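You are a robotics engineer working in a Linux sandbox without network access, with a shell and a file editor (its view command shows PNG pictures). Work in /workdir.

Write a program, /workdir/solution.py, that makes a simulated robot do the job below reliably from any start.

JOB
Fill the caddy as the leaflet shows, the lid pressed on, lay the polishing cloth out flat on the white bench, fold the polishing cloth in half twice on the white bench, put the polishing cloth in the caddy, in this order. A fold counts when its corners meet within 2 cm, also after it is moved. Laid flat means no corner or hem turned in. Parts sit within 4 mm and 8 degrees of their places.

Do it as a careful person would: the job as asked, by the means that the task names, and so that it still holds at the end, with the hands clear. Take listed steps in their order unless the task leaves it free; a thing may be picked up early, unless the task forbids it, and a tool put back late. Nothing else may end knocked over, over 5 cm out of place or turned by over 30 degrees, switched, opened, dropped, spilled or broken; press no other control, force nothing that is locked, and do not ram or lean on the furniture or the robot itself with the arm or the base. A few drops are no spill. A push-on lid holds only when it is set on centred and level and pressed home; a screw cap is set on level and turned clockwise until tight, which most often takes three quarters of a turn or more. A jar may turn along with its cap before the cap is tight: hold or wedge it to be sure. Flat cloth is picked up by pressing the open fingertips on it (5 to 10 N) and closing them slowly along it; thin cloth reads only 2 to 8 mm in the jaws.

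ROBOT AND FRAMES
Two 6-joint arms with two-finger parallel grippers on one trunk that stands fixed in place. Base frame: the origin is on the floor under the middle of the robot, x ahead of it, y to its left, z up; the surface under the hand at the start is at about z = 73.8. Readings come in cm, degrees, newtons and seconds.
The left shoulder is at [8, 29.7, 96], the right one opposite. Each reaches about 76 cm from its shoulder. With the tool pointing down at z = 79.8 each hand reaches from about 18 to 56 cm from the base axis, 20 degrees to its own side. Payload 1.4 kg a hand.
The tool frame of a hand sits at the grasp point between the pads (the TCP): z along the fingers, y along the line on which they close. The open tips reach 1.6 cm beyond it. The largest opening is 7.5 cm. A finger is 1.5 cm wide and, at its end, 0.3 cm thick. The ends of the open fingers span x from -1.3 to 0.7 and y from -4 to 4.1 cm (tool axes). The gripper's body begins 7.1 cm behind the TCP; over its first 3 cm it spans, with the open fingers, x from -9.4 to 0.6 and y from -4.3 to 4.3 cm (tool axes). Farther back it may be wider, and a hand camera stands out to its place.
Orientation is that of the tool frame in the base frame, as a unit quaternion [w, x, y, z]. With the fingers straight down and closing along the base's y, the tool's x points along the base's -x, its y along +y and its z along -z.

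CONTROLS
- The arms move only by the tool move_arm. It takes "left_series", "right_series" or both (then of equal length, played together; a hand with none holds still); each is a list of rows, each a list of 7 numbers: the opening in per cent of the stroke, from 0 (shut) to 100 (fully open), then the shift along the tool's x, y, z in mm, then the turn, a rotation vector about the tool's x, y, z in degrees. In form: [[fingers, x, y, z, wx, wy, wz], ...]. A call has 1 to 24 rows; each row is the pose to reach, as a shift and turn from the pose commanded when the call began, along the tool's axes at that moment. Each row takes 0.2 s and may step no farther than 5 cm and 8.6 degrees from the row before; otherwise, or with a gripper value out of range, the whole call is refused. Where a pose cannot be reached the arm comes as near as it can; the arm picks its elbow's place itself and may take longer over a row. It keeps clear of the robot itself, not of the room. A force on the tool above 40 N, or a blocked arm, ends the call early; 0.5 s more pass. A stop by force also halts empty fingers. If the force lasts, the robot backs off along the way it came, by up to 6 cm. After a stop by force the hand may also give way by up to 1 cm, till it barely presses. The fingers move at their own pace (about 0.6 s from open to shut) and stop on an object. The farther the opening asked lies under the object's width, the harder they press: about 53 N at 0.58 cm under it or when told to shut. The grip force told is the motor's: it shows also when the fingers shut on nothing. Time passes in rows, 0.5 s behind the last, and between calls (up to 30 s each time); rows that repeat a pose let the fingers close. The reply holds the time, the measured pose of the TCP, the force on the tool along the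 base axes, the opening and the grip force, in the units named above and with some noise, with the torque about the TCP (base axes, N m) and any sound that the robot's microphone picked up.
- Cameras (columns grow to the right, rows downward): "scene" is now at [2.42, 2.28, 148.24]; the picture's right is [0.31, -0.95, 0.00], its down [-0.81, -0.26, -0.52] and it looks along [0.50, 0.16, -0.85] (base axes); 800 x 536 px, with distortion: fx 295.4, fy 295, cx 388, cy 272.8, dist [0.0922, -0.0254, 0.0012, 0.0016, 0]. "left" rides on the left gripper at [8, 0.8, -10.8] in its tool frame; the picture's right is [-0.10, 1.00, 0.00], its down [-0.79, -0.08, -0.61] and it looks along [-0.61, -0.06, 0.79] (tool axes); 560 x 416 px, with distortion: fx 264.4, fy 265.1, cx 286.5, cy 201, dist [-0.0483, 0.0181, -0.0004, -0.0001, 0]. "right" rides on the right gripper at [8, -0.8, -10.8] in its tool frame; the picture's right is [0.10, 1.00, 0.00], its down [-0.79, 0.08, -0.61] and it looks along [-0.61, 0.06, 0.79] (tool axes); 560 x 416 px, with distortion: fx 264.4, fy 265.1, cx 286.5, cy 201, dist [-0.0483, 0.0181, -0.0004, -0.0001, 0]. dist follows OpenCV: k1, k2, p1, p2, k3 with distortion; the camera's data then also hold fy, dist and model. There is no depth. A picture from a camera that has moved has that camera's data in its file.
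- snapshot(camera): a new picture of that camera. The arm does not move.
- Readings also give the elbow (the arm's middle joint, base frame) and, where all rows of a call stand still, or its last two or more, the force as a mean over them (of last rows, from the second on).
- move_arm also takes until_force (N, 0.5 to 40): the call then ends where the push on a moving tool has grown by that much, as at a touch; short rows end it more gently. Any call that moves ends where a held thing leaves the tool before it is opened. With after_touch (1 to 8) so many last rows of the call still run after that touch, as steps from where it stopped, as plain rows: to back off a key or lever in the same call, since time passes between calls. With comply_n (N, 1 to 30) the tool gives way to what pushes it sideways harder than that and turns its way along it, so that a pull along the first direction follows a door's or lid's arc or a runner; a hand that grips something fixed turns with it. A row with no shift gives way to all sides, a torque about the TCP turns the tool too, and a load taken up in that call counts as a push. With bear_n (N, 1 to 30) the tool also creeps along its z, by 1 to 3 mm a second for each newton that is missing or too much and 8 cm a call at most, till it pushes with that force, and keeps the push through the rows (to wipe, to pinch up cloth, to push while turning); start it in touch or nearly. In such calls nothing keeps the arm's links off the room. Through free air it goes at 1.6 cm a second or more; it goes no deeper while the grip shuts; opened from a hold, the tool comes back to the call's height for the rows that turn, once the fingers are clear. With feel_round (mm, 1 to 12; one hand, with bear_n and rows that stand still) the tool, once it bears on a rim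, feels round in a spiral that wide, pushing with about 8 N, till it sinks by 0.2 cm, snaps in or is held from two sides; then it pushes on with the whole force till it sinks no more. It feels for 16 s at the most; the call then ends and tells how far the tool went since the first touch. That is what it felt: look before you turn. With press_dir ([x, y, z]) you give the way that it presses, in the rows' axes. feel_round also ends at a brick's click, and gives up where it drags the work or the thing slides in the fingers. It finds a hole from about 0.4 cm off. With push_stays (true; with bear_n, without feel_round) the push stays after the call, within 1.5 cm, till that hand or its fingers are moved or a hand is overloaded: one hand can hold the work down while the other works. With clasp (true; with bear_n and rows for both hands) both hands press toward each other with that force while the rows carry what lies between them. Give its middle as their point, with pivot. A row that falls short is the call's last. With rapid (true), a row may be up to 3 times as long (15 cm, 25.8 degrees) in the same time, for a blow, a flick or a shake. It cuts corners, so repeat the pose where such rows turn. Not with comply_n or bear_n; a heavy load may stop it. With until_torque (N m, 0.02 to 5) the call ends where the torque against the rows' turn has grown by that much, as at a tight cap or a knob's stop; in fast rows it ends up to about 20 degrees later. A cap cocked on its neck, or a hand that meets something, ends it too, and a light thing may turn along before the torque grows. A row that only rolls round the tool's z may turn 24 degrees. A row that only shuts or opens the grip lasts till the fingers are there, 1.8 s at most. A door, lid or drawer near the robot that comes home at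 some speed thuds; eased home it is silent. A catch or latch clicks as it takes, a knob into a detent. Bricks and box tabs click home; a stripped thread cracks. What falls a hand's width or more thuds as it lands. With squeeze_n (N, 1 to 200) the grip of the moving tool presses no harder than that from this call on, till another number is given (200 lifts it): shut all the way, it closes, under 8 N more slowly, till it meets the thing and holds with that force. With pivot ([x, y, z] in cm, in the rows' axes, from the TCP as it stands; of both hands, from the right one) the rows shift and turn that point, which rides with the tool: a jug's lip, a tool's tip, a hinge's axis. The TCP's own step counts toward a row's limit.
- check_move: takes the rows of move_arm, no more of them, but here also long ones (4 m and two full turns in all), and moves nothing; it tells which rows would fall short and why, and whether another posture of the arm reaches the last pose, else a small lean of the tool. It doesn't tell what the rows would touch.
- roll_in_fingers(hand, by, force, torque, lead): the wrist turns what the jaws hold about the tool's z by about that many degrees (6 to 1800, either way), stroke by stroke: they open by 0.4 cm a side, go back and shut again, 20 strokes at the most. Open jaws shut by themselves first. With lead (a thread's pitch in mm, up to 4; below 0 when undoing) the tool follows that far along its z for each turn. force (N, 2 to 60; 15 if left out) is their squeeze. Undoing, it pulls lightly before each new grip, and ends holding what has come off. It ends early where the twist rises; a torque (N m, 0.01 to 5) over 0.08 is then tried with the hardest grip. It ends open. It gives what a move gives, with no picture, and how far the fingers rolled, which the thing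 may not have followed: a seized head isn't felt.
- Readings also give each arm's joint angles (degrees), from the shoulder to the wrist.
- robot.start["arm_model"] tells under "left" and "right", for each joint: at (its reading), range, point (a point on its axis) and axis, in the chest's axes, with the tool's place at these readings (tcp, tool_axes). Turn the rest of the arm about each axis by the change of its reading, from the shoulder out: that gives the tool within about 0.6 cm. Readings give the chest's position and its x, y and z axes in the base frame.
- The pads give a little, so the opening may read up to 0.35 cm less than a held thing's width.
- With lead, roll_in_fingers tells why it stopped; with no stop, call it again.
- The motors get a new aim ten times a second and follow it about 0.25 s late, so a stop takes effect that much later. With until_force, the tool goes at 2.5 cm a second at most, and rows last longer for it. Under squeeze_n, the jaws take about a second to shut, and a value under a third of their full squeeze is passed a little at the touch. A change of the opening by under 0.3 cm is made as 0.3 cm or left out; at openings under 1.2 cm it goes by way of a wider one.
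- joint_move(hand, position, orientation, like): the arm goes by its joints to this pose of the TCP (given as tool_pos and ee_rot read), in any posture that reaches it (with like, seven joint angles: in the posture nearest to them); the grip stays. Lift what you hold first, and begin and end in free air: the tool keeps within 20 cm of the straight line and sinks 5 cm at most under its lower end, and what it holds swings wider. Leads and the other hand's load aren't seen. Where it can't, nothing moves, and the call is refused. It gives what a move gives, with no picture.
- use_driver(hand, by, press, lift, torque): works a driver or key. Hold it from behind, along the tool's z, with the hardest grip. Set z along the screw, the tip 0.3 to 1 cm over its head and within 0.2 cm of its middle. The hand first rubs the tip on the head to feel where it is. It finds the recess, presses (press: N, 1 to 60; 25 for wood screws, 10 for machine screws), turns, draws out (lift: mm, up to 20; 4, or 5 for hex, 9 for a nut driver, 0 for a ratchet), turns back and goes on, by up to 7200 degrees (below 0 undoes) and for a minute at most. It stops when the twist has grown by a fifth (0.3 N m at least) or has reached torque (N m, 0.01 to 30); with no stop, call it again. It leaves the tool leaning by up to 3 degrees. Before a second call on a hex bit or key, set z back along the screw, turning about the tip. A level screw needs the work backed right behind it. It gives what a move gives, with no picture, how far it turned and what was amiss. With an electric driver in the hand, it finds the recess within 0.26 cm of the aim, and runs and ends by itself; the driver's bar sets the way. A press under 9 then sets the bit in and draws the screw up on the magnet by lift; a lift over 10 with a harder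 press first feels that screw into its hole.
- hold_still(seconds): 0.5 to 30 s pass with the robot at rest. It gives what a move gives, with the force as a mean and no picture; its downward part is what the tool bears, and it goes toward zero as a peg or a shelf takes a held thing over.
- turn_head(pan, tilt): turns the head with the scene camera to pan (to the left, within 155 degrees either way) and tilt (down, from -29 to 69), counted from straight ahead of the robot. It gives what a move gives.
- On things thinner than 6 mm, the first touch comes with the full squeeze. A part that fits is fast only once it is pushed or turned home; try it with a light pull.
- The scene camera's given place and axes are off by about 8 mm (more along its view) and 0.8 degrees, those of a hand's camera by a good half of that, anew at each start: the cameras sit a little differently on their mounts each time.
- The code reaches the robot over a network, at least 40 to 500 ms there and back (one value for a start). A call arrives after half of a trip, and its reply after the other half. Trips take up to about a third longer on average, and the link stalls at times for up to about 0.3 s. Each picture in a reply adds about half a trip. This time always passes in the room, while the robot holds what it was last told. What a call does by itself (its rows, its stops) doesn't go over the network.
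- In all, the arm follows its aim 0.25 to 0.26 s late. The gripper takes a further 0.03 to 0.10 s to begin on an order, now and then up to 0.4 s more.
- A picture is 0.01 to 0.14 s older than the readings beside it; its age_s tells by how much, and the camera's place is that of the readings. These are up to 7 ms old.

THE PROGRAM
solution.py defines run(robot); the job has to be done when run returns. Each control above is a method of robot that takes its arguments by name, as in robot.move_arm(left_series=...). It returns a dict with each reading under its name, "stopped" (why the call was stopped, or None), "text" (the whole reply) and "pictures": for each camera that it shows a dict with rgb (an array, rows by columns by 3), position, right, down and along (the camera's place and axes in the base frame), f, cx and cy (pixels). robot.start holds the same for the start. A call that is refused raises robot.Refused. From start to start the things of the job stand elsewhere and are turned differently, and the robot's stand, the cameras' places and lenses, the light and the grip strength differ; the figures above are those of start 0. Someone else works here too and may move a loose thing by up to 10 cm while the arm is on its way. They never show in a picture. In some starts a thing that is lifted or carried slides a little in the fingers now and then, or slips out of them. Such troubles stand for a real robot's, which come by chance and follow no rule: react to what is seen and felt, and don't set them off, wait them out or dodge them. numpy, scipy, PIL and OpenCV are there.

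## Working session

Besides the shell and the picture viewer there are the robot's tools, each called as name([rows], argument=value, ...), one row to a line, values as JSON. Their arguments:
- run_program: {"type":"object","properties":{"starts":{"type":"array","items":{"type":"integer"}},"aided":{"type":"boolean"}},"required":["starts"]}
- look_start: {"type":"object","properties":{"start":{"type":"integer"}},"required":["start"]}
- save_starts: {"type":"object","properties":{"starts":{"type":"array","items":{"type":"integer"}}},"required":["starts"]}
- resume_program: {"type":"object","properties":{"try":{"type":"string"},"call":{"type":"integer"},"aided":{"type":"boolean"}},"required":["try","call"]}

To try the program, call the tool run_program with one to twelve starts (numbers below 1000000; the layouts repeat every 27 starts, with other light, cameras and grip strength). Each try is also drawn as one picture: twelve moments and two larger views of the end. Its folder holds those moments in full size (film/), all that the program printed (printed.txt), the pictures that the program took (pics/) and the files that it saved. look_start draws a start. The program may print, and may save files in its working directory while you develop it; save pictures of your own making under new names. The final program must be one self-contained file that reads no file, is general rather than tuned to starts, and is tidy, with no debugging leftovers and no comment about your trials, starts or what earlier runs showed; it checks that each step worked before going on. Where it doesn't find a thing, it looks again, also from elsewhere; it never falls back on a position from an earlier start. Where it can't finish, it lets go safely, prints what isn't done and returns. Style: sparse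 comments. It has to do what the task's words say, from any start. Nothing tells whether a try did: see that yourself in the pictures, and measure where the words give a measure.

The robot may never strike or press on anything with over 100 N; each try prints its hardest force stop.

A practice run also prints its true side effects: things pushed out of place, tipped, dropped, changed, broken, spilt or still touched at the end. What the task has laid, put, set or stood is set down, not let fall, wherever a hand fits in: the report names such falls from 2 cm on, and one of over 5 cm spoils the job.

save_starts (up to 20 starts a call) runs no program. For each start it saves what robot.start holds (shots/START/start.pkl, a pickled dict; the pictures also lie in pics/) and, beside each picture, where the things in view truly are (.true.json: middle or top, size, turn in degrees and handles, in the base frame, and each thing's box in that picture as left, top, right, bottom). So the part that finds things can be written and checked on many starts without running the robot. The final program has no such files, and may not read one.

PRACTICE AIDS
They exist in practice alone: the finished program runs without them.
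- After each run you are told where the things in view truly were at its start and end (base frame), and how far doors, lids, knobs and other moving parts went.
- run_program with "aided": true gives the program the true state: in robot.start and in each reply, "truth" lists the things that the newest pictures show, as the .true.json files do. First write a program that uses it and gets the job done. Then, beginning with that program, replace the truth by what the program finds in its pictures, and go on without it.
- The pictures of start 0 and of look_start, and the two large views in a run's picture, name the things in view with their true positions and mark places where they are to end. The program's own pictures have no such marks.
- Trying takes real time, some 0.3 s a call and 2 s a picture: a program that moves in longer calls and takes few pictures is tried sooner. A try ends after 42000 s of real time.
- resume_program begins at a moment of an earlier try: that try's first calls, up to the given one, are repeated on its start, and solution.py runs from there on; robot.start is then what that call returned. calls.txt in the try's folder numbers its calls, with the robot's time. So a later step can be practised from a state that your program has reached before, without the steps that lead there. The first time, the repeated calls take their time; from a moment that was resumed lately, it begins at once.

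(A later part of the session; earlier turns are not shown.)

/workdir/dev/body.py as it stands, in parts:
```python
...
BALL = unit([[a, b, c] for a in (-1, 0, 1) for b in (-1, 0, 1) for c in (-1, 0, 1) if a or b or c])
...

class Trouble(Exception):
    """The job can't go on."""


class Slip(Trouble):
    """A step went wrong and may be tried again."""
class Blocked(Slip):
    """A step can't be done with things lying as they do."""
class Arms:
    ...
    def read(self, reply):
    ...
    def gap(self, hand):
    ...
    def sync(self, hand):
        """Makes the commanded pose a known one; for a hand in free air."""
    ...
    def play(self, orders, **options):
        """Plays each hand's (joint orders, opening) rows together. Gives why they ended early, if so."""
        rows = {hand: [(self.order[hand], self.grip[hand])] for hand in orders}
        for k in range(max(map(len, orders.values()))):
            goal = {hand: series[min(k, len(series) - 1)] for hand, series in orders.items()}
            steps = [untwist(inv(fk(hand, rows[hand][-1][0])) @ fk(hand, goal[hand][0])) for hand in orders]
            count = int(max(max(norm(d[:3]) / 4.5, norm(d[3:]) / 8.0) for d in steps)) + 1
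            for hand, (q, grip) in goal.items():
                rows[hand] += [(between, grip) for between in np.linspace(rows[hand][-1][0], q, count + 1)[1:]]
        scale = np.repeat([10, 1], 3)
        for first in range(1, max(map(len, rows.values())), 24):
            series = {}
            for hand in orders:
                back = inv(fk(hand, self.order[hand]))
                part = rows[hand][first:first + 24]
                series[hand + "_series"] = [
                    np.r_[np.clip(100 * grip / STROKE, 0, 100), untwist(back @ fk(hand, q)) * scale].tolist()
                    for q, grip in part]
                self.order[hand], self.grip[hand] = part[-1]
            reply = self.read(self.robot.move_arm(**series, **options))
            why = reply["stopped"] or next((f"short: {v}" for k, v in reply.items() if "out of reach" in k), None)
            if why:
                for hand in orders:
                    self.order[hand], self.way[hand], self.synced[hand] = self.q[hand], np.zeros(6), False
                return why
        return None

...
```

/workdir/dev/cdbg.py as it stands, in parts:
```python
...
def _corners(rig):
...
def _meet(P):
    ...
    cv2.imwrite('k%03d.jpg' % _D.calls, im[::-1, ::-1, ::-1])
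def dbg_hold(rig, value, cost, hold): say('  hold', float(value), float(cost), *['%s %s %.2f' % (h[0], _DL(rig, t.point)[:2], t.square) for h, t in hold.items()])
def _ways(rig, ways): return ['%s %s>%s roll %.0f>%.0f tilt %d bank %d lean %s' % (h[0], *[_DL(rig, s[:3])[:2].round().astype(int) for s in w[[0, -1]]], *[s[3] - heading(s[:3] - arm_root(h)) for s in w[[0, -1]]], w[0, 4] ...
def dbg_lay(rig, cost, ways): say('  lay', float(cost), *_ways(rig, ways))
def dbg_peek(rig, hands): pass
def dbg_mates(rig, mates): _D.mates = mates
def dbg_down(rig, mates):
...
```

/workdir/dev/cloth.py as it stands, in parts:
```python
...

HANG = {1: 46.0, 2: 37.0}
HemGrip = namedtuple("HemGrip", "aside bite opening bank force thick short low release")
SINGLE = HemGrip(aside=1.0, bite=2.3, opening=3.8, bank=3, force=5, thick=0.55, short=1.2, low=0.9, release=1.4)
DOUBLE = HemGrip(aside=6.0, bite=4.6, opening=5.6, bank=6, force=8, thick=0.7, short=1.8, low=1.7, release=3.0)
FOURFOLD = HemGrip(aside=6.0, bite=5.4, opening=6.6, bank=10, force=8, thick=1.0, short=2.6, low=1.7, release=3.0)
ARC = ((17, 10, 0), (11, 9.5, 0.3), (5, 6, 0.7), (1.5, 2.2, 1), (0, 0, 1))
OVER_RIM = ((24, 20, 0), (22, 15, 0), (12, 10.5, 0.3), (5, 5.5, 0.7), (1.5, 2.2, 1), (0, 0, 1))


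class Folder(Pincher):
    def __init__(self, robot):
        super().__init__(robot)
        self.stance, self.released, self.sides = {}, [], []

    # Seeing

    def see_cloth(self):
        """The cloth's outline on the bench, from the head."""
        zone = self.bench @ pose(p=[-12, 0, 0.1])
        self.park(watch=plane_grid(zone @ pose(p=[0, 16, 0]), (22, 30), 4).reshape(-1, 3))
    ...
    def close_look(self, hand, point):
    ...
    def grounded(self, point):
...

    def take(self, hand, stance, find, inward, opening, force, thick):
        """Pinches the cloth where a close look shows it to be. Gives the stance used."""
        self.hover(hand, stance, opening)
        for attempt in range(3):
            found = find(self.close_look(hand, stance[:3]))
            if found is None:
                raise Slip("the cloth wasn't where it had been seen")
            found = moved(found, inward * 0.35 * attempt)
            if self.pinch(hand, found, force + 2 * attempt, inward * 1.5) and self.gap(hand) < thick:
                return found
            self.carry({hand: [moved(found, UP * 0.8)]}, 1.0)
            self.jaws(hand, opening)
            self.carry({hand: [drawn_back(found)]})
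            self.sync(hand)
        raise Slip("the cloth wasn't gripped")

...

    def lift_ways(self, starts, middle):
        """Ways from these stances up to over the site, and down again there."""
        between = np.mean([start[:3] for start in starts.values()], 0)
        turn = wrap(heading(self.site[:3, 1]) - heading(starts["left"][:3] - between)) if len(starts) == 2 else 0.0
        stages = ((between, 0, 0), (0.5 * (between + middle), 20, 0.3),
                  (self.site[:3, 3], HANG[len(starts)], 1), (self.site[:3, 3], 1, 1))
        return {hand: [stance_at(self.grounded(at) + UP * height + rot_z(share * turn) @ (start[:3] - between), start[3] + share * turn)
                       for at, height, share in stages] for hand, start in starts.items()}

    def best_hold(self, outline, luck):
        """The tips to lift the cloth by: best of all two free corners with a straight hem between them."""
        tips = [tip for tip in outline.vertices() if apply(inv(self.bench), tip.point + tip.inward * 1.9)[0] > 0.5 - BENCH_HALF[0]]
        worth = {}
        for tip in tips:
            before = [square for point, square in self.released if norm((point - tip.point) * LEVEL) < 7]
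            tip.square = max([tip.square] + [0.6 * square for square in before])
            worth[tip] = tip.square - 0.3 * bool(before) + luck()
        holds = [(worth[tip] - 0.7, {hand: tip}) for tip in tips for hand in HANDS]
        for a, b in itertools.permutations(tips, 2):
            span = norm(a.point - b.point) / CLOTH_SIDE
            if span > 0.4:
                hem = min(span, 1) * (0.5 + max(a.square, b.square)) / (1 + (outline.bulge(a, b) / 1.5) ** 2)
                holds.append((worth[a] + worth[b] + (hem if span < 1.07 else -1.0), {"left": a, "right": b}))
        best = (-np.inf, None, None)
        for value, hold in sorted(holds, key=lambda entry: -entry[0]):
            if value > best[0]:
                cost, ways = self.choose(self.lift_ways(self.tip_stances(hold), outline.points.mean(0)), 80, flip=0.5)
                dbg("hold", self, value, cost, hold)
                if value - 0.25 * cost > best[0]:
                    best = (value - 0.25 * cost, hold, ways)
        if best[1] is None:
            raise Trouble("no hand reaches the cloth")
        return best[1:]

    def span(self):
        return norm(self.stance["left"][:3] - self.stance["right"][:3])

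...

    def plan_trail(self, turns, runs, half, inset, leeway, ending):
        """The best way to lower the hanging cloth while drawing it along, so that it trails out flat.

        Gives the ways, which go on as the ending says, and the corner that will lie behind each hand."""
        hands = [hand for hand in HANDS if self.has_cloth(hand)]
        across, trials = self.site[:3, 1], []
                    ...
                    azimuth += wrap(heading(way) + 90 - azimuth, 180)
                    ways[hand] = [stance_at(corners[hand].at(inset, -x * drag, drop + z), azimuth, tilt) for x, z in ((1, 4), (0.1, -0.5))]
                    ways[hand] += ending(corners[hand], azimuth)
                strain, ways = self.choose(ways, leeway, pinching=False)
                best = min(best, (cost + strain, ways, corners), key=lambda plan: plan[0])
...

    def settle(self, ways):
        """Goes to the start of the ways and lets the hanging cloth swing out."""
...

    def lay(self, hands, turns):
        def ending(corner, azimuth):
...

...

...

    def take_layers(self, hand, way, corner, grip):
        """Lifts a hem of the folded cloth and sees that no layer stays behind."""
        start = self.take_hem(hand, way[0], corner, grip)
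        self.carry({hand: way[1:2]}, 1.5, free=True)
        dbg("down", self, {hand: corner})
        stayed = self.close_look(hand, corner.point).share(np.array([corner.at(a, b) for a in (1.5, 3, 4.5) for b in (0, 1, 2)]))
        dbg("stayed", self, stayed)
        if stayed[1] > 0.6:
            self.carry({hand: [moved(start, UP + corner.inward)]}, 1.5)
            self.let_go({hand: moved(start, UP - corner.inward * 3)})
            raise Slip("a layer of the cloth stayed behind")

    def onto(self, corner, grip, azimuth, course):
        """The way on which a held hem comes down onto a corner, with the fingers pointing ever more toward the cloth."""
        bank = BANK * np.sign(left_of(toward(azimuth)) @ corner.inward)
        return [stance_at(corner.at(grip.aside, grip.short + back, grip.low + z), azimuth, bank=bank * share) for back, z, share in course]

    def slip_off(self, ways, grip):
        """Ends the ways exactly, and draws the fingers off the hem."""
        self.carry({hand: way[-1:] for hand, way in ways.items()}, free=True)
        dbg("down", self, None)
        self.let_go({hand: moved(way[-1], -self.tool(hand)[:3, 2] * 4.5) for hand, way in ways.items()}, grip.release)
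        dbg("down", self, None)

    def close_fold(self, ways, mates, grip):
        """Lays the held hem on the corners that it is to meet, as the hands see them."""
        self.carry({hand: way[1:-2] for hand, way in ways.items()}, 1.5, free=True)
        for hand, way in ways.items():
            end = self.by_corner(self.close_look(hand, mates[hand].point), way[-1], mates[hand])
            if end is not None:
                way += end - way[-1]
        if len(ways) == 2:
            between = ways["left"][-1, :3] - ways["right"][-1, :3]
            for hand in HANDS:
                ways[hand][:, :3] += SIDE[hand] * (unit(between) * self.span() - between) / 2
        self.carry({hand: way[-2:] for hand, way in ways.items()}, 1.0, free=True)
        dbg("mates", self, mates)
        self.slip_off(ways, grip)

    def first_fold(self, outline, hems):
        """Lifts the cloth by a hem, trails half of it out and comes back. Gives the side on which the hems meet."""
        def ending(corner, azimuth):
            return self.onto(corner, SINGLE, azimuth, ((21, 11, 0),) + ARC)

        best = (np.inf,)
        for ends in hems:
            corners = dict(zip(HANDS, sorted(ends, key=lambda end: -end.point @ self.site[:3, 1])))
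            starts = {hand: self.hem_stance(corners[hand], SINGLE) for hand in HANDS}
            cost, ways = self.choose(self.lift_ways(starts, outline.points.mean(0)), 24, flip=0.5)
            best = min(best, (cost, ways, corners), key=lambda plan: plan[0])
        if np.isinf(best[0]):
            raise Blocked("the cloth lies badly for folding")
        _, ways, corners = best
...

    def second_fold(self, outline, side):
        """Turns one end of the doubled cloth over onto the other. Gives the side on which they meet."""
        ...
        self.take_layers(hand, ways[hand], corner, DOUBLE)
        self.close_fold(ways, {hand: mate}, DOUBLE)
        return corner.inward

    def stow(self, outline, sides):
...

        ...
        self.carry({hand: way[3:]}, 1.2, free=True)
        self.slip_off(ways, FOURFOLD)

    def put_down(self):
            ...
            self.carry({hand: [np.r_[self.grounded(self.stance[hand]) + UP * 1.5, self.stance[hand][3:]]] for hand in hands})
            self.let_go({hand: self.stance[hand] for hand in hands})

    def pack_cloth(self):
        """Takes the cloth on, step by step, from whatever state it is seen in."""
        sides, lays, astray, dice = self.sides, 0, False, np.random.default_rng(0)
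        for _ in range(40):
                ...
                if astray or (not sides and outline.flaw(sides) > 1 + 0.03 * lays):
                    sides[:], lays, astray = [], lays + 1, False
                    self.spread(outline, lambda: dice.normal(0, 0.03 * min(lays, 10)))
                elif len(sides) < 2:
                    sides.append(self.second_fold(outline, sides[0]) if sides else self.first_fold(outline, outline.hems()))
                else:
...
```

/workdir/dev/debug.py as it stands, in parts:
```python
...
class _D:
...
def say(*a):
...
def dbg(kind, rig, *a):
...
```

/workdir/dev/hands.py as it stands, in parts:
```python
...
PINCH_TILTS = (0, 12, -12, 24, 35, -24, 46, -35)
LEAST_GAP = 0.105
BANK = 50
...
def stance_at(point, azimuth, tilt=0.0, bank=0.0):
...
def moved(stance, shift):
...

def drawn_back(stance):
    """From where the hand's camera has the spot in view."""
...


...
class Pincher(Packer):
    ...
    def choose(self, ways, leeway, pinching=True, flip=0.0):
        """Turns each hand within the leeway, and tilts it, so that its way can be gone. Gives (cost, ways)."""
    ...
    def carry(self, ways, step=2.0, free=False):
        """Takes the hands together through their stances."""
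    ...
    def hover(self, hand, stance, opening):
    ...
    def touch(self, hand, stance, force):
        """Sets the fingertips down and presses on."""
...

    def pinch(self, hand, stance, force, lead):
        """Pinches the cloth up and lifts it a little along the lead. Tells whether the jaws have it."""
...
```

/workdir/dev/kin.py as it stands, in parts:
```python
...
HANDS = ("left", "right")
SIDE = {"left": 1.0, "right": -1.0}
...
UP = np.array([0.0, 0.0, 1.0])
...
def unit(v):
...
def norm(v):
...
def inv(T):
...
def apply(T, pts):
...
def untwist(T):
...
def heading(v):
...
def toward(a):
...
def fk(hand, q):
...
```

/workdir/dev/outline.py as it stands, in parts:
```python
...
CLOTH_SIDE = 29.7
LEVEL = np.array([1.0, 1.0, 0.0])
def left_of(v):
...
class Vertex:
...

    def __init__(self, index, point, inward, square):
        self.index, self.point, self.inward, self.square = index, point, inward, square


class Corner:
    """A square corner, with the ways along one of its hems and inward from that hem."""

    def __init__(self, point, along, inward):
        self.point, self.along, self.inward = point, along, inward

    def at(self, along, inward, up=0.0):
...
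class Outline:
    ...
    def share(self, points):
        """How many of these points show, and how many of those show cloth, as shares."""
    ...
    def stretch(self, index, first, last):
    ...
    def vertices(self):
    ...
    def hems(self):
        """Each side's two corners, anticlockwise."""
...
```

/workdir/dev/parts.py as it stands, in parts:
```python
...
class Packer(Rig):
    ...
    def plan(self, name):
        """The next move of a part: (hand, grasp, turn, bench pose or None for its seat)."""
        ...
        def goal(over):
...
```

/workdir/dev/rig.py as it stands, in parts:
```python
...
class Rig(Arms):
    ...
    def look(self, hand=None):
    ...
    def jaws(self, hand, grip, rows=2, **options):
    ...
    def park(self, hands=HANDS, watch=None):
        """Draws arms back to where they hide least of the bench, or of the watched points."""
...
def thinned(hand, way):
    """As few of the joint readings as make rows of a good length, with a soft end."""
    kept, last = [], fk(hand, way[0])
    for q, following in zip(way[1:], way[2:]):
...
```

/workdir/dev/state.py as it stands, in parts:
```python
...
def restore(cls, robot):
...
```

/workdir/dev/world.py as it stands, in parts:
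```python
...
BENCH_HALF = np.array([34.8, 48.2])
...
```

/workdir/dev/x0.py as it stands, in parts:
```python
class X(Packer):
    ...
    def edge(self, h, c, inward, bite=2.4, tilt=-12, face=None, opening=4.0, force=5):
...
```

```bash
cd /workdir && cp dev/cloth.py dev/cloth_046.txt && python - <<'E'
import re
def sub(f,a,b,n=1):
    s=open(f).read(); assert s.count(a)>=1,(f,a); open(f,'w').write(s.replace(a,b) if n==0 else s.replace(a,b,n))
def between(f,a,b,new):
    s=open(f).read(); i=s.index(a); j=s.index(b,i) if b else len(s); open(f,'w').write(s[:i]+new+s[j:])
open('dev/ed.py','w').write('''def sub(f,a,b,n=1):
    f='/workdir/dev/'+f; s=open(f).read(); assert s.count(a)>=1,(f,a); open(f,'w').write(s.replace(a,b) if n==0 else s.replace(a,b,n))
def between(f,a,b,new):
    f='/workdir/dev/'+f; s=open(f).read(); i=s.index(a); j=s.index(b,i) if b else len(s); open(f,'w').write(s[:i]+new+s[j:])
''')
between('dev/body.py',"            steps = [untwist","        scale = np","""            for count in itertools.count(2):
                steps = {hand: np.linspace(rows[hand][-1][0], goal[hand][0], count) for hand in orders}
                if all(row_share(hand, a, b) < 0.93 for hand, qs in steps.items() for a, b in zip(qs, qs[1:])):
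                    break
            for hand, qs in steps.items():
                rows[hand] += [(q, goal[hand][1]) for q in qs[1:]]
""")
sub('dev/body.py','''class Trouble(''','''def row_share(hand, a, b):
    """The step between two sets of joint readings, as a share of the longest row."""
    step = untwist(inv(fk(hand, a)) @ fk(hand, b))
    return max(norm(step[:3]) / 5.0, norm(step[3:]) / 8.6)


class Trouble(''')
between('dev/rig.py',"    kept, last = [], fk",None,"""    kept = [way[0]]
    for q, following in zip(way[1:], way[2:]):
        if row_share(hand, kept[-1], following) > 0.82:
            kept.append(q)
    return kept[1:] + [0.25 * kept[-1] + 0.75 * way[-1], way[-1]]
""")
between('dev/hands.py',"    def pinch(",None,'''    def pinch(self, hand, stance, inward, grip):
        """Closes the jaws part way on the bench, so that the cloth's edge rides up the outer finger, and shuts them in the air."""
        self.touch(hand, stance, grip.force)
        self.play({hand: [(self.order[hand], gap) for gap in np.linspace(self.grip[hand], grip.half, 6)[1:]]}, squeeze_n=7)
        dbg("half", self, hand)
        self.carry({hand: [moved(stance, (UP + inward * 0.75) * grip.lift)]}, 1.0)
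        self.jaws(hand, 0.0)
        self.carry({hand: [moved(stance, UP * 2 + inward * 1.5)]}, 1.0)
        dbg("pinch", self, hand, self.gap(hand), stance[3:])

    def has_cloth(self, hand):
        return self.grip[hand] == 0 and self.gap(hand) > LEAST_GAP

    def let_go(self, hands, outward):
        """Opens the jaws wide and draws them off the cloth's edge."""
        self.play({hand: [(self.order[hand], 4.0)] * 2 for hand in hands})
        ends = {hand: moved(self.stance[hand], outward * 3.8 + UP * 2.8) for hand in hands}
        self.carry({hand: [end, moved(end, UP * 7)] for hand, end in ends.items()}, 1.0)
''')
sub('dev/hands.py','LEAST_GAP = 0.105','LEAST_GAP = 0.07')
between('dev/cloth.py','HANG = {','\n\nclass Folder','''HANG = {1: 46.0, 2: 37.0}
Grip = namedtuple("Grip", "aside bite bank force half lift thick short low")
TIP = Grip(aside=1.0, bite=2.9, bank=0, force=5, half=1.1, lift=0.6, thick=9, short=1.5, low=1.4)
SINGLE = Grip(aside=3.0, bite=2.9, bank=4, force=5, half=1.6, lift=0.8, thick=0.55, short=1.5, low=1.9)
DOUBLE = Grip(aside=6.0, bite=3.3, bank=6, force=7, half=1.8, lift=0.9, thick=0.7, short=1.6, low=2.2)
FOURFOLD = Grip(aside=5.5, bite=3.9, bank=8, force=8, half=1.9, lift=1.0, thick=1.0, short=1.8, low=2.0)
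MARGIN = 1.1
ARC = ((16, 10.5, 0), (10.5, 9.3, 0), (5.5, 5.2, 0.6), (1.8, 1.7, 1), (0, 0, 1))
OVER_RIM = ((24, 20, 0), (22, 15, 0), (12, 10.5, 0.3)) + ARC[2:]
''')
between('dev/cloth.py','    def take(self','    def lift_ways','''    def take(self, hand, stance, find, inward, grip):
        """Pinches the cloth where a close look shows it to be. Gives the stance used."""
        self.hover(hand, stance, grip.bite + MARGIN)
        for _ in range(3):
            found = find(self.close_look(hand, stance[:3]))
            if found is None:
                raise Slip("the cloth wasn't where it had been seen")
            self.pinch(hand, found, inward, grip)
            if not self.has_cloth(hand):
                grip = grip._replace(force=grip.force + 2, half=0.7 * grip.half, lift=0.5 * grip.lift)
            elif self.gap(hand) < grip.thick:
                return found
            self.carry({hand: [moved(found, UP * 0.8)]}, 1.0)
            self.jaws(hand, grip.bite + MARGIN)
            self.carry({hand: [drawn_back(found)]})
            self.sync(hand)
        raise Slip("the cloth wasn't gripped")

    def take_tip(self, hand, stance, tip):
        def find(outline):
            point = outline.tip(tip.point, tip.inward)
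            if point is not None:
                return moved(stance, (point - tip.point) * LEVEL)
            return stance if outline.share(stance[:3] + BALL)[1] > 0.3 else None

        self.take(hand, stance, find, tip.inward, TIP)

    def take_hem(self, hand, stance, corner, grip=SINGLE):
        def find(outline):
            found = outline.corner(corner)
            dbg("corner", self, outline, corner, found)
            return found and gone_along(stance, corner, found)

        return self.take(hand, stance, find, corner.inward, grip)

    def tip_stances(self, tips):
        """For pinching tips of the cloth. Two hands close across the line between them."""
        between, stances = np.mean([tip.point for tip in tips.values()], 0), {}
        for hand, tip in tips.items():
            along = unit(between - tip.point) if len(tips) == 2 else tip.inward
            bite = tip.inward * 0.8 + along * 0.9 if tip.square > 0.3 and len(tips) == 2 else tip.inward * 1.7
            stances[hand] = stance_at(self.grounded(tip.point + bite), heading(along))
        return stances

    def hem_stance(self, corner, grip=SINGLE):
        """For pinching across a hem; banked, so that the outer finger gets under it."""
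        point = self.grounded(corner.at(grip.aside, (grip.bite - MARGIN) / 2))
        return stance_at(point, heading(corner.along), bank=grip.bank * left_of(corner.along) @ corner.inward)

''')
between('dev/cloth.py','    def best_hold','    def span','''    def hem_ways(self, corners, middle):
        return self.choose(self.lift_ways({hand: self.hem_stance(corners[hand]) for hand in HANDS}, middle), 24, flip=0.5)

    def best_hold(self, outline, luck):
        """What to lift the cloth by: best of all two free corners with a straight hem between them, else tips."""
        tips = [tip for tip in outline.vertices() if apply(inv(self.bench), tip.point + tip.inward * 1.9)[0] > 0.5 - BENCH_HALF[0]]
        worth, middle = {}, outline.points.mean(0)
        for tip in tips:
            before = [square for point, square in self.released if norm((point - tip.point) * LEVEL) < 7]
            tip.square = max([tip.square] + [0.6 * square for square in before])
            worth[tip] = min(tip.square, 0.6) - (0.3 + 0.4 * self.stale) * bool(before) + luck()
        holds = [(worth[tip] - 0.6, {hand: tip}) for tip in tips for hand in HANDS]
        for a, b in itertools.permutations(tips, 2):
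            span, bulge = norm(a.point - b.point) / CLOTH_SIDE, outline.bulge(a, b)
            hem = min(span, 1) * (0.5 + min(max(a.square, b.square), 0.6)) / (1 + (bulge / 1.5) ** 2)
            if span > 0.4:
                holds.append((worth[a] + worth[b] + (hem if span < 1.07 else -1.0), {"left": a, "right": b}))
            if 0.9 < span < 1.07 and bulge < 1.5 and min(a.square, b.square) > 0.14:
                holds.append((holds[-1][0] + 0.5, {"left": a.corner(b), "right": b.corner(a)}))
        best = (-np.inf, None, None)
        for value, hold in sorted(holds, key=lambda entry: -entry[0]):
            if value > best[0]:
                if isinstance(hold.get("left"), Corner):
                    cost, ways = self.hem_ways(hold, middle)
                else:
                    cost, ways = self.choose(self.lift_ways(self.tip_stances(hold), middle), 80, flip=0.5)
                dbg("hold", self, value, cost, hold)
                if value - 0.25 * cost > best[0]:
                    best = (value - 0.25 * cost, hold, ways)
        if best[1] is None:
            raise Trouble("no hand reaches the cloth")
        return best[1:]

''')
between('dev/cloth.py','    def lay(self','    def take_layers','''    def onto(self, corner, grip, azimuth, course):
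        """The way on which a held hem comes down onto a corner, with the fingers pointing ever more toward the cloth."""
        bank = BANK * np.sign(left_of(toward(azimuth)) @ corner.inward * grip.bank)
        return [stance_at(corner.at(grip.aside, grip.short + back, grip.low + z), azimuth, bank=bank * share) for back, z, share in course]

    def lay(self, hands, turns, grip):
        def ending(corner, azimuth):
            return self.onto(Corner(corner.at(0, length), corner.along, -corner.inward), grip, azimuth, ((6, 3.5, 0.7), (0, 0, 1)))

        length = HANG[len(hands)] - 7
        width = self.span() + 2 * grip.aside if len(hands) == 2 else 12.0
        ways, corners = self.plan_trail(turns, (0, -3, -6), (length / 2, width / 2), grip, ending)
        self.settle(ways)
        self.carry({hand: way[1:] for hand, way in ways.items()})
        self.let_go(hands, corners[hands[0]].inward)
        return {hand: way[-1, :3] for hand, way in ways.items()}

    def spread(self, outline, luck):
        """Lifts the cloth by one or two tips and lays it down again, more open than before."""
        hold, ways = self.best_hold(outline, luck)
        by_hem = isinstance(hold.get("left"), Corner)
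        squares = {hand: 0.6 if by_hem else tip.square for hand, tip in hold.items()}
        self.released = [(tip.point, 0.0) for tip in hold.values()]
        for hand in sorted(hold, key=lambda hand: -squares[hand]):
            (self.take_hem if by_hem else self.take_tip)(hand, ways[hand][0], hold[hand])
        self.carry({hand: way[1:3] for hand, way in ways.items()})
        if len(hold) == 2:
            self.stretch()
        hands = [hand for hand in hold if self.has_cloth(hand)]
        if not hands:
            raise Slip("the cloth has slipped")
        self.park([hand for hand in hold if hand not in hands])
        if len(hands) == 2:
            ends = self.lay(hands, (0, 180), SINGLE if by_hem else TIP)
        else:
            ends = self.lay(hands, range(0, 360, 30), TIP)
        self.released = [(ends[hand], squares[hand]) for hand in hands]

    # Folding

''')
sub('dev/cloth.py','def plan_trail(self, turns, runs, half, inset, leeway, ending)','def plan_trail(self, turns, runs, half, grip, ending)')
sub('dev/cloth.py','corners[hand].at(inset,','corners[hand].at(grip.aside,')
sub('dev/cloth.py','self.choose(ways, leeway, pinching=False)','self.choose(ways, 24 if grip.bank else 80, pinching=False)')
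between('dev/cloth.py','    def take_layers','    def second_fold','''    def take_layers(self, hand, way, corner, grip):
        """Lifts a hem of the folded cloth and sees that no layer stays behind."""
        start = self.take_hem(hand, way[0], corner, grip)
        corner = Corner(corner.point + start[:3] - way[0, :3], corner.along, corner.inward)
        self.carry({hand: [way[1] + start - way[0]]}, 1.5, free=True)
        dbg("down", self, {hand: corner})
        stayed = self.close_look(hand, corner.point).share(np.array([corner.at(a, b) for a in range(9) for b in (0.5, 1.5, 2.5)]))
        dbg("stayed", self, stayed)
        if stayed[1] > 0.2 or not self.has_cloth(hand):
            self.carry({hand: [moved(start, UP * 1.5)]}, 1.5)
            self.let_go([hand], -corner.inward)
            raise Slip("a layer of the cloth stayed behind")

    def close_fold(self, ways, mates):
        """Lays the held hem on the corners that it is to meet, as the hands see them."""
        self.carry({hand: way[1:-3] for hand, way in ways.items()}, 1.5, free=True)
        for stage in (slice(-3, -2), slice(-2, None)):
            for hand, way in ways.items():
                outline = self.close_look(hand, mates[hand].point)
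                found = outline.corner(mates[hand])
                dbg("corner", self, outline, mates[hand], found)
                if found:
                    way[:], mates[hand] = [gone_along(stance, mates[hand], found) for stance in way], found
            if len(ways) == 2:
                between = ways["left"][:, :3] - ways["right"][:, :3]
                for hand in HANDS:
                    ways[hand][stage, :3] += SIDE[hand] * (unit(between) * self.span() - between)[stage] / 2
            self.carry({hand: way[stage] for hand, way in ways.items()}, 1.2, free=True)
        self.carry({hand: way[-1:] for hand, way in ways.items()}, free=True)
        dbg("down", self, mates)
        self.let_go(list(ways), -mates[hand].inward)
        dbg("down", self, None)

    def first_fold(self, outline):
        """Lifts the cloth by a hem, trails half of it out and comes back. Gives the side on which the hems meet."""
        def ending(corner, azimuth):
            return self.onto(corner, SINGLE, azimuth, ((19, 10.5, 0),) + ARC)

        holds = [dict(zip(HANDS, sorted(ends, key=lambda end: -end.point @ self.site[:3, 1]))) for ends in outline.hems()]
        cost, ways, corners = min(((*self.hem_ways(hold, outline.points.mean(0)), hold) for hold in holds), key=lambda plan: plan[0])
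        if np.isinf(cost):
            raise Blocked("the cloth lies badly for folding")
        dbg("lay", self, cost, ways)
        for hand in HANDS:
            self.take_hem(hand, ways[hand][0], corners[hand])
        self.carry({hand: way[1:3] for hand, way in ways.items()})
        self.stretch()
        if not all(map(self.has_cloth, HANDS)):
            raise Slip("the cloth has slipped")
        ways, mates = self.plan_trail((0, 180), range(-9, 12, 3), (8, self.span() / 2 + SINGLE.aside - 0.4), SINGLE, ending)
        self.settle(ways)
        self.close_fold(ways, mates)
        return -mates["left"].inward

''')
sub('dev/cloth.py','self.close_fold(ways, {hand: mate}, DOUBLE)','self.close_fold(ways, {hand: mate})')
sub('dev/cloth.py','        self.slip_off(ways, FOURFOLD)\n','        dbg("down", self, None)\n        self.let_go([hand], unit((way[-1] - way[-2])[:3] * LEVEL))\n        dbg("down", self, None)\n')
sub('dev/cloth.py','self.let_go({hand: self.stance[hand] for hand in hands})','self.let_go(hands, np.zeros(3))')
sub('dev/cloth.py','self.stance, self.released, self.sides = {}, [], []','self.stance, self.released, self.sides, self.stale = {}, [], [], 0')
sub('dev/cloth.py','self.first_fold(outline, outline.hems())','self.first_fold(outline)')
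sub('dev/cloth.py','''                    sides[:], lays, astray = [], lays + 1, False
                    self.spread(outline, lambda: dice.normal(0, 0.03 * min(lays, 10)))''','''                    sides[:], lays, astray = [], lays + 1, False
                    self.stale, area = (self.stale + 1) * (abs(outline.area - area) < 40), outline.area
                    self.spread(outline, lambda: dice.normal(0, 0.03 + 0.06 * self.stale))''')
sub('dev/cloth.py','sides, lays, astray, dice = self.sides, 0, False,','sides, lays, area, astray, dice = self.sides, 0, 0.0, False,')
sub('dev/outline.py','''index, point, inward, square


''','''index, point, inward, square

    def corner(self, other):
        """As one end of a hem that runs to the other vertex."""
        along = unit(other.point - self.point)
        return Corner(self.point, along, left_of(along) * np.sign(left_of(along) @ self.inward))


''')
sub('dev/hands.py','''def drawn_back''','''def gone_along(stance, corner, found):
    """The stance, gone along with a corner to where that was found."""
    offset = stance[:3] - corner.point
    return moved(stance, (found.at(offset @ corner.along, offset @ corner.inward) - stance[:3]) * LEVEL)


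def drawn_back''')
sub('dev/cdbg.py','t.square) for h, t in hold',"getattr(t, 'square', 9)) for h, t in hold")
sub('dev/cdbg.py',"def dbg_peek(rig, hands): pass\n","""def dbg_half(rig, h): _D.half = '%.1f/%.0f' % (rig.gap(h), rig.state[h + '_finger_force'])
def dbg_pinch(rig, h, gap, s): say('  pinch', h, _D.half, gap, s.round()); _D.pinches = getattr(_D, 'pinches', []) + [gap]
def _fmt(v): return '[' + ' '.join('%.1f' % x for x in v) + ']'
""")
E
cat > dev/c6.py <<'E'

def run(robot):
    rig = restore(Folder, robot); rig.sides = []; rig.stale = 0
    rig.pack_cloth()
    rig.park(); rig.look(); say('END', _meet(_corners(rig)))
MAXN = 10; DOWN = 1
E
python dev/build.py state c6
```

```text
2595 lines
```

resume_program(try="041_start7", call=429, aided=true)

```text
start 7: the program ran to its end; ended at 1480 s after 344 calls; force stops 0; side effects: none; picture: runs/051_start7/film.png
truly, at the start (base frame, cm): caddy middle [53.3, -23.3, 76.4], turned -96.0 degrees; beeswax tin middle [61.7, 17.6, 77.1], turned 18.0 degrees; round wax brush middle [64.2, 10.0, 80.4], turned 146.0 degrees; small oil flask middle [54.2, 3.0, 79.1], turned -13.0 degrees; cork block middle [45.8, 9.5, 77.3], turned -10.0 degrees; tin lid middle [53.8, 25.2, 75.5], turned -84.0 degrees; polishing cloth middle [39.6, 37.1, 77.3], its own corners [[42.9, 33.4, 75.0], [48.8, 41.9, 75.8], [41.4, 41.6, 79.3], [27.8, 36.1, 75.1]], 20% lying open; white bench top [61.0, 10.1, 75.0], turned -82.0 degrees; caddy top [49.3, -22.9, 75.5], turned -96.0 degrees; brush stand middle [56.0, -3.8, 76.1], turned -82.0 degrees
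truly, at the end (base frame, cm): caddy middle [53.3, -23.3, 76.4], turned -96.0 degrees; beeswax tin middle [64.7, -17.2, 77.7], turned -47.0 degrees; round wax brush middle [64.2, -22.4, 81.0], turned 71.0 degrees; small oil flask middle [63.9, -26.9, 79.7], turned 11.0 degrees; cork block middle [63.2, -32.2, 77.9], turned -96.0 degrees; tin lid middle [64.7, -17.2, 79.6], turned -148.0 degrees; polishing cloth middle [44.9, 20.6, 75.5], its own corners [[38.4, 7.0, 75.0], [42.8, 34.7, 75.0], [41.9, 35.0, 75.3], [37.0, 7.6, 75.2]], 45% lying open; white bench top [61.0, 10.1, 75.0], turned -82.0 degrees; caddy top [49.3, -22.9, 75.5], turned -96.0 degrees; brush stand middle [56.0, -3.8, 76.1], turned -82.0 degrees
KeyError: 'enough'
a26 a32 74:the cloth wasn't gripped a34 a59 102:the cloth wasn't where it had been seen a59 a81 a95 a92 a87 a97 F45 real 1170s
```

```bash
cd /workdir && dev/lg 51 7 0 2000 'follow\|route\| obs \|touch\|STAGE\| inf \|^ \| hold \|stretch\| lay ' 130 | cut -d' ' -f1,3- | head -70; python dev/sh.py 6 0.6 51:7:c
```

```text
3 CLOTH 0 area 0.26 flaw 11.60 open 0.27 
10 ! {'stopped': 'stopped in row 1 (left hand): the held thing left the tool; the commanded pose is now the measure
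13 pinch left 1.1/7 0.78 [-44. 35. 0.]
22 pinch right 1.1/3 0.34 [116. 35. 0.]
37 CLOTH 0 area 0.32 flaw 12.55 open 0.31 
47 pinch left 1.1/2 0.00 [-24. 46. 0.]
59 pinch left 0.7/2 0.00 [-24. 46. 0.]
71 pinch left 0.6/0 0.00 [-24. 46. 0.]
74 SLIP the cloth wasn't gripped
76 CLOTH 0 area 0.34 flaw 12.51 open 0.32 
87 pinch left 1.0/1 0.31 [-62. 0. 0.]
99 CLOTH 0 area 0.59 flaw 12.70 open 0.57 
102 corner None seen-true 
102 SLIP the cloth wasn't where it had been seen
105 CLOTH 0 area 0.59 flaw 12.70 open 0.57 
116 pinch left 1.1/1 0.18 [-17. 0. 0.]
126 pinch right 1.2/0 0.42 [83. 46. 0.]
141 CLOTH 0 area 0.81 flaw 4.11 open 0.80 
151 pinch left 1.1/0 0.29 [-51. 12. 0.]
161 pinch right 1.0/1 0.26 [109. 12. 0.]
176 CLOTH 0 area 0.95 flaw 1.18 [-0.9 -0.7 -0.1 -1.5] 0.80 0.50 open 0.95 [0.1 0.1 0.6 1.2] 
178 corner [-0.8 -1.8] seen-true [-1.1 -1.5 -0. ]
185 pinch left 1.6/1 0.26 [ 73. -12. -0.]
187 corner [ 0.4 -1.4] seen-true [ 0.2 -0.5 -0. ]
194 pinch right 1.6/1 0.26 [73. 24. 0.]
209 CLOTH 0 area 0.92 flaw 1.82 [-2.4 -1. -1.6 0. ] 0.70 0.50 open 0.91 [1.6 1.6 0.1 0.1] 
211 corner [-0.6 -1.2] seen-true [-0.3 -2.8 -0. ]
219 pinch left 1.5/3 1.35 [ 74. -12. -0.]
223 corner [-0.7 -1.7] seen-true [-0.7 -2.8 -0. ]
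230 pinch left 1.5/1 0.47 [ 74. -12. -0.]
232 corner [ 1.4 -0.5] seen-true [ 0.4 -1.9 -0. ]
237 ! {'stopped': 'stopped in row 1 (right hand): the held thing left the tool; the commanded pose is now the measur
240 pinch right 1.9/6 0.26 [74. 12. 0.]
255 CLOTH 0 area 0.87 flaw 2.75 [-3.6 -0.3 -3.4 -0.6] 1.00 0.70 open 0.89 [0.5 0.1 1.3 1.4] 
257 corner [-1.1 -1.6] seen-true [-1.1 -1.7 -0. ]
265 pinch left 1.6/0 1.17 [ 75. -12. -0.]
269 corner [-1.3 -2. ] seen-true [-1.9 -1.6 -0. ]
276 pinch left 1.4/1 0.26 [ 75. -12. -0.]
278 corner [-0.5 -0.6] seen-true [ 0.2 -0.2 -0.3]
285 pinch right 1.6/0 0.26 [75. 24. 0.]
300 CLOTH 0 area 0.97 flaw 0.89 [-1.2 -0.4 0.2 -0.6] 1.10 0.90 open 0.96 [1.8 1.6 0.5 0.6] 
303 corner [ 0.1 -0.2] seen-true [ 0.3 -0.8 -0.4]
311 pinch left 1.6/0 0.26 [-104. 12. 0.]
313 corner [ 1.8 -0.7] seen-true [ 0.6 -0.4 -0.4]
320 pinch right 1.5/1 0.26 [76. 24. 0.]
328 corner [ 0.7 -0.5] seen-true [-0.6 -3. -0.1]
329 corner [0. 1.] seen-true [ 0.7 -2.3 -0.1]
331 corner [-0.1 0.4] seen-true [-0.9 -2.6 -0.1]
332 corner [-0.6 0.6] seen-true [ 0.3 -1.8 -0.1]
335 DOWN l z 1.6 0.26 1[-2. 1.4 0.1] 2[-2.1 0.2 1. ] MEET [1.5 1.5] all 28.1
336 DOWN r z 1.9 0.26 0[-3. -1.4 0.1] 3[-2.5 -2.7 0.7] MEET [1.5 1.5] all 28.1
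339 DOWN l z 12.2 3.98 1[-1.4 4.7 0.1] 2[-1.6 3.8 0.4] MEET [1.5 1. ] all 28.2
340 DOWN r z 11.7 3.95 0[-2.9 2.3 0.1] 3[-2.5 0.8 0.3] MEET [1.5 1. ] all 28.2
344 CLOTH 1 area 0.45 flaw 1.39 [-1.8 -0. -1. -0.8] 1.10 0.90 open 0.45 [0.1 0.1 0.4 0.3] MEET [1.5 1. ] all 28.2
344 Traceback (most recent call last):
KeyError:
```

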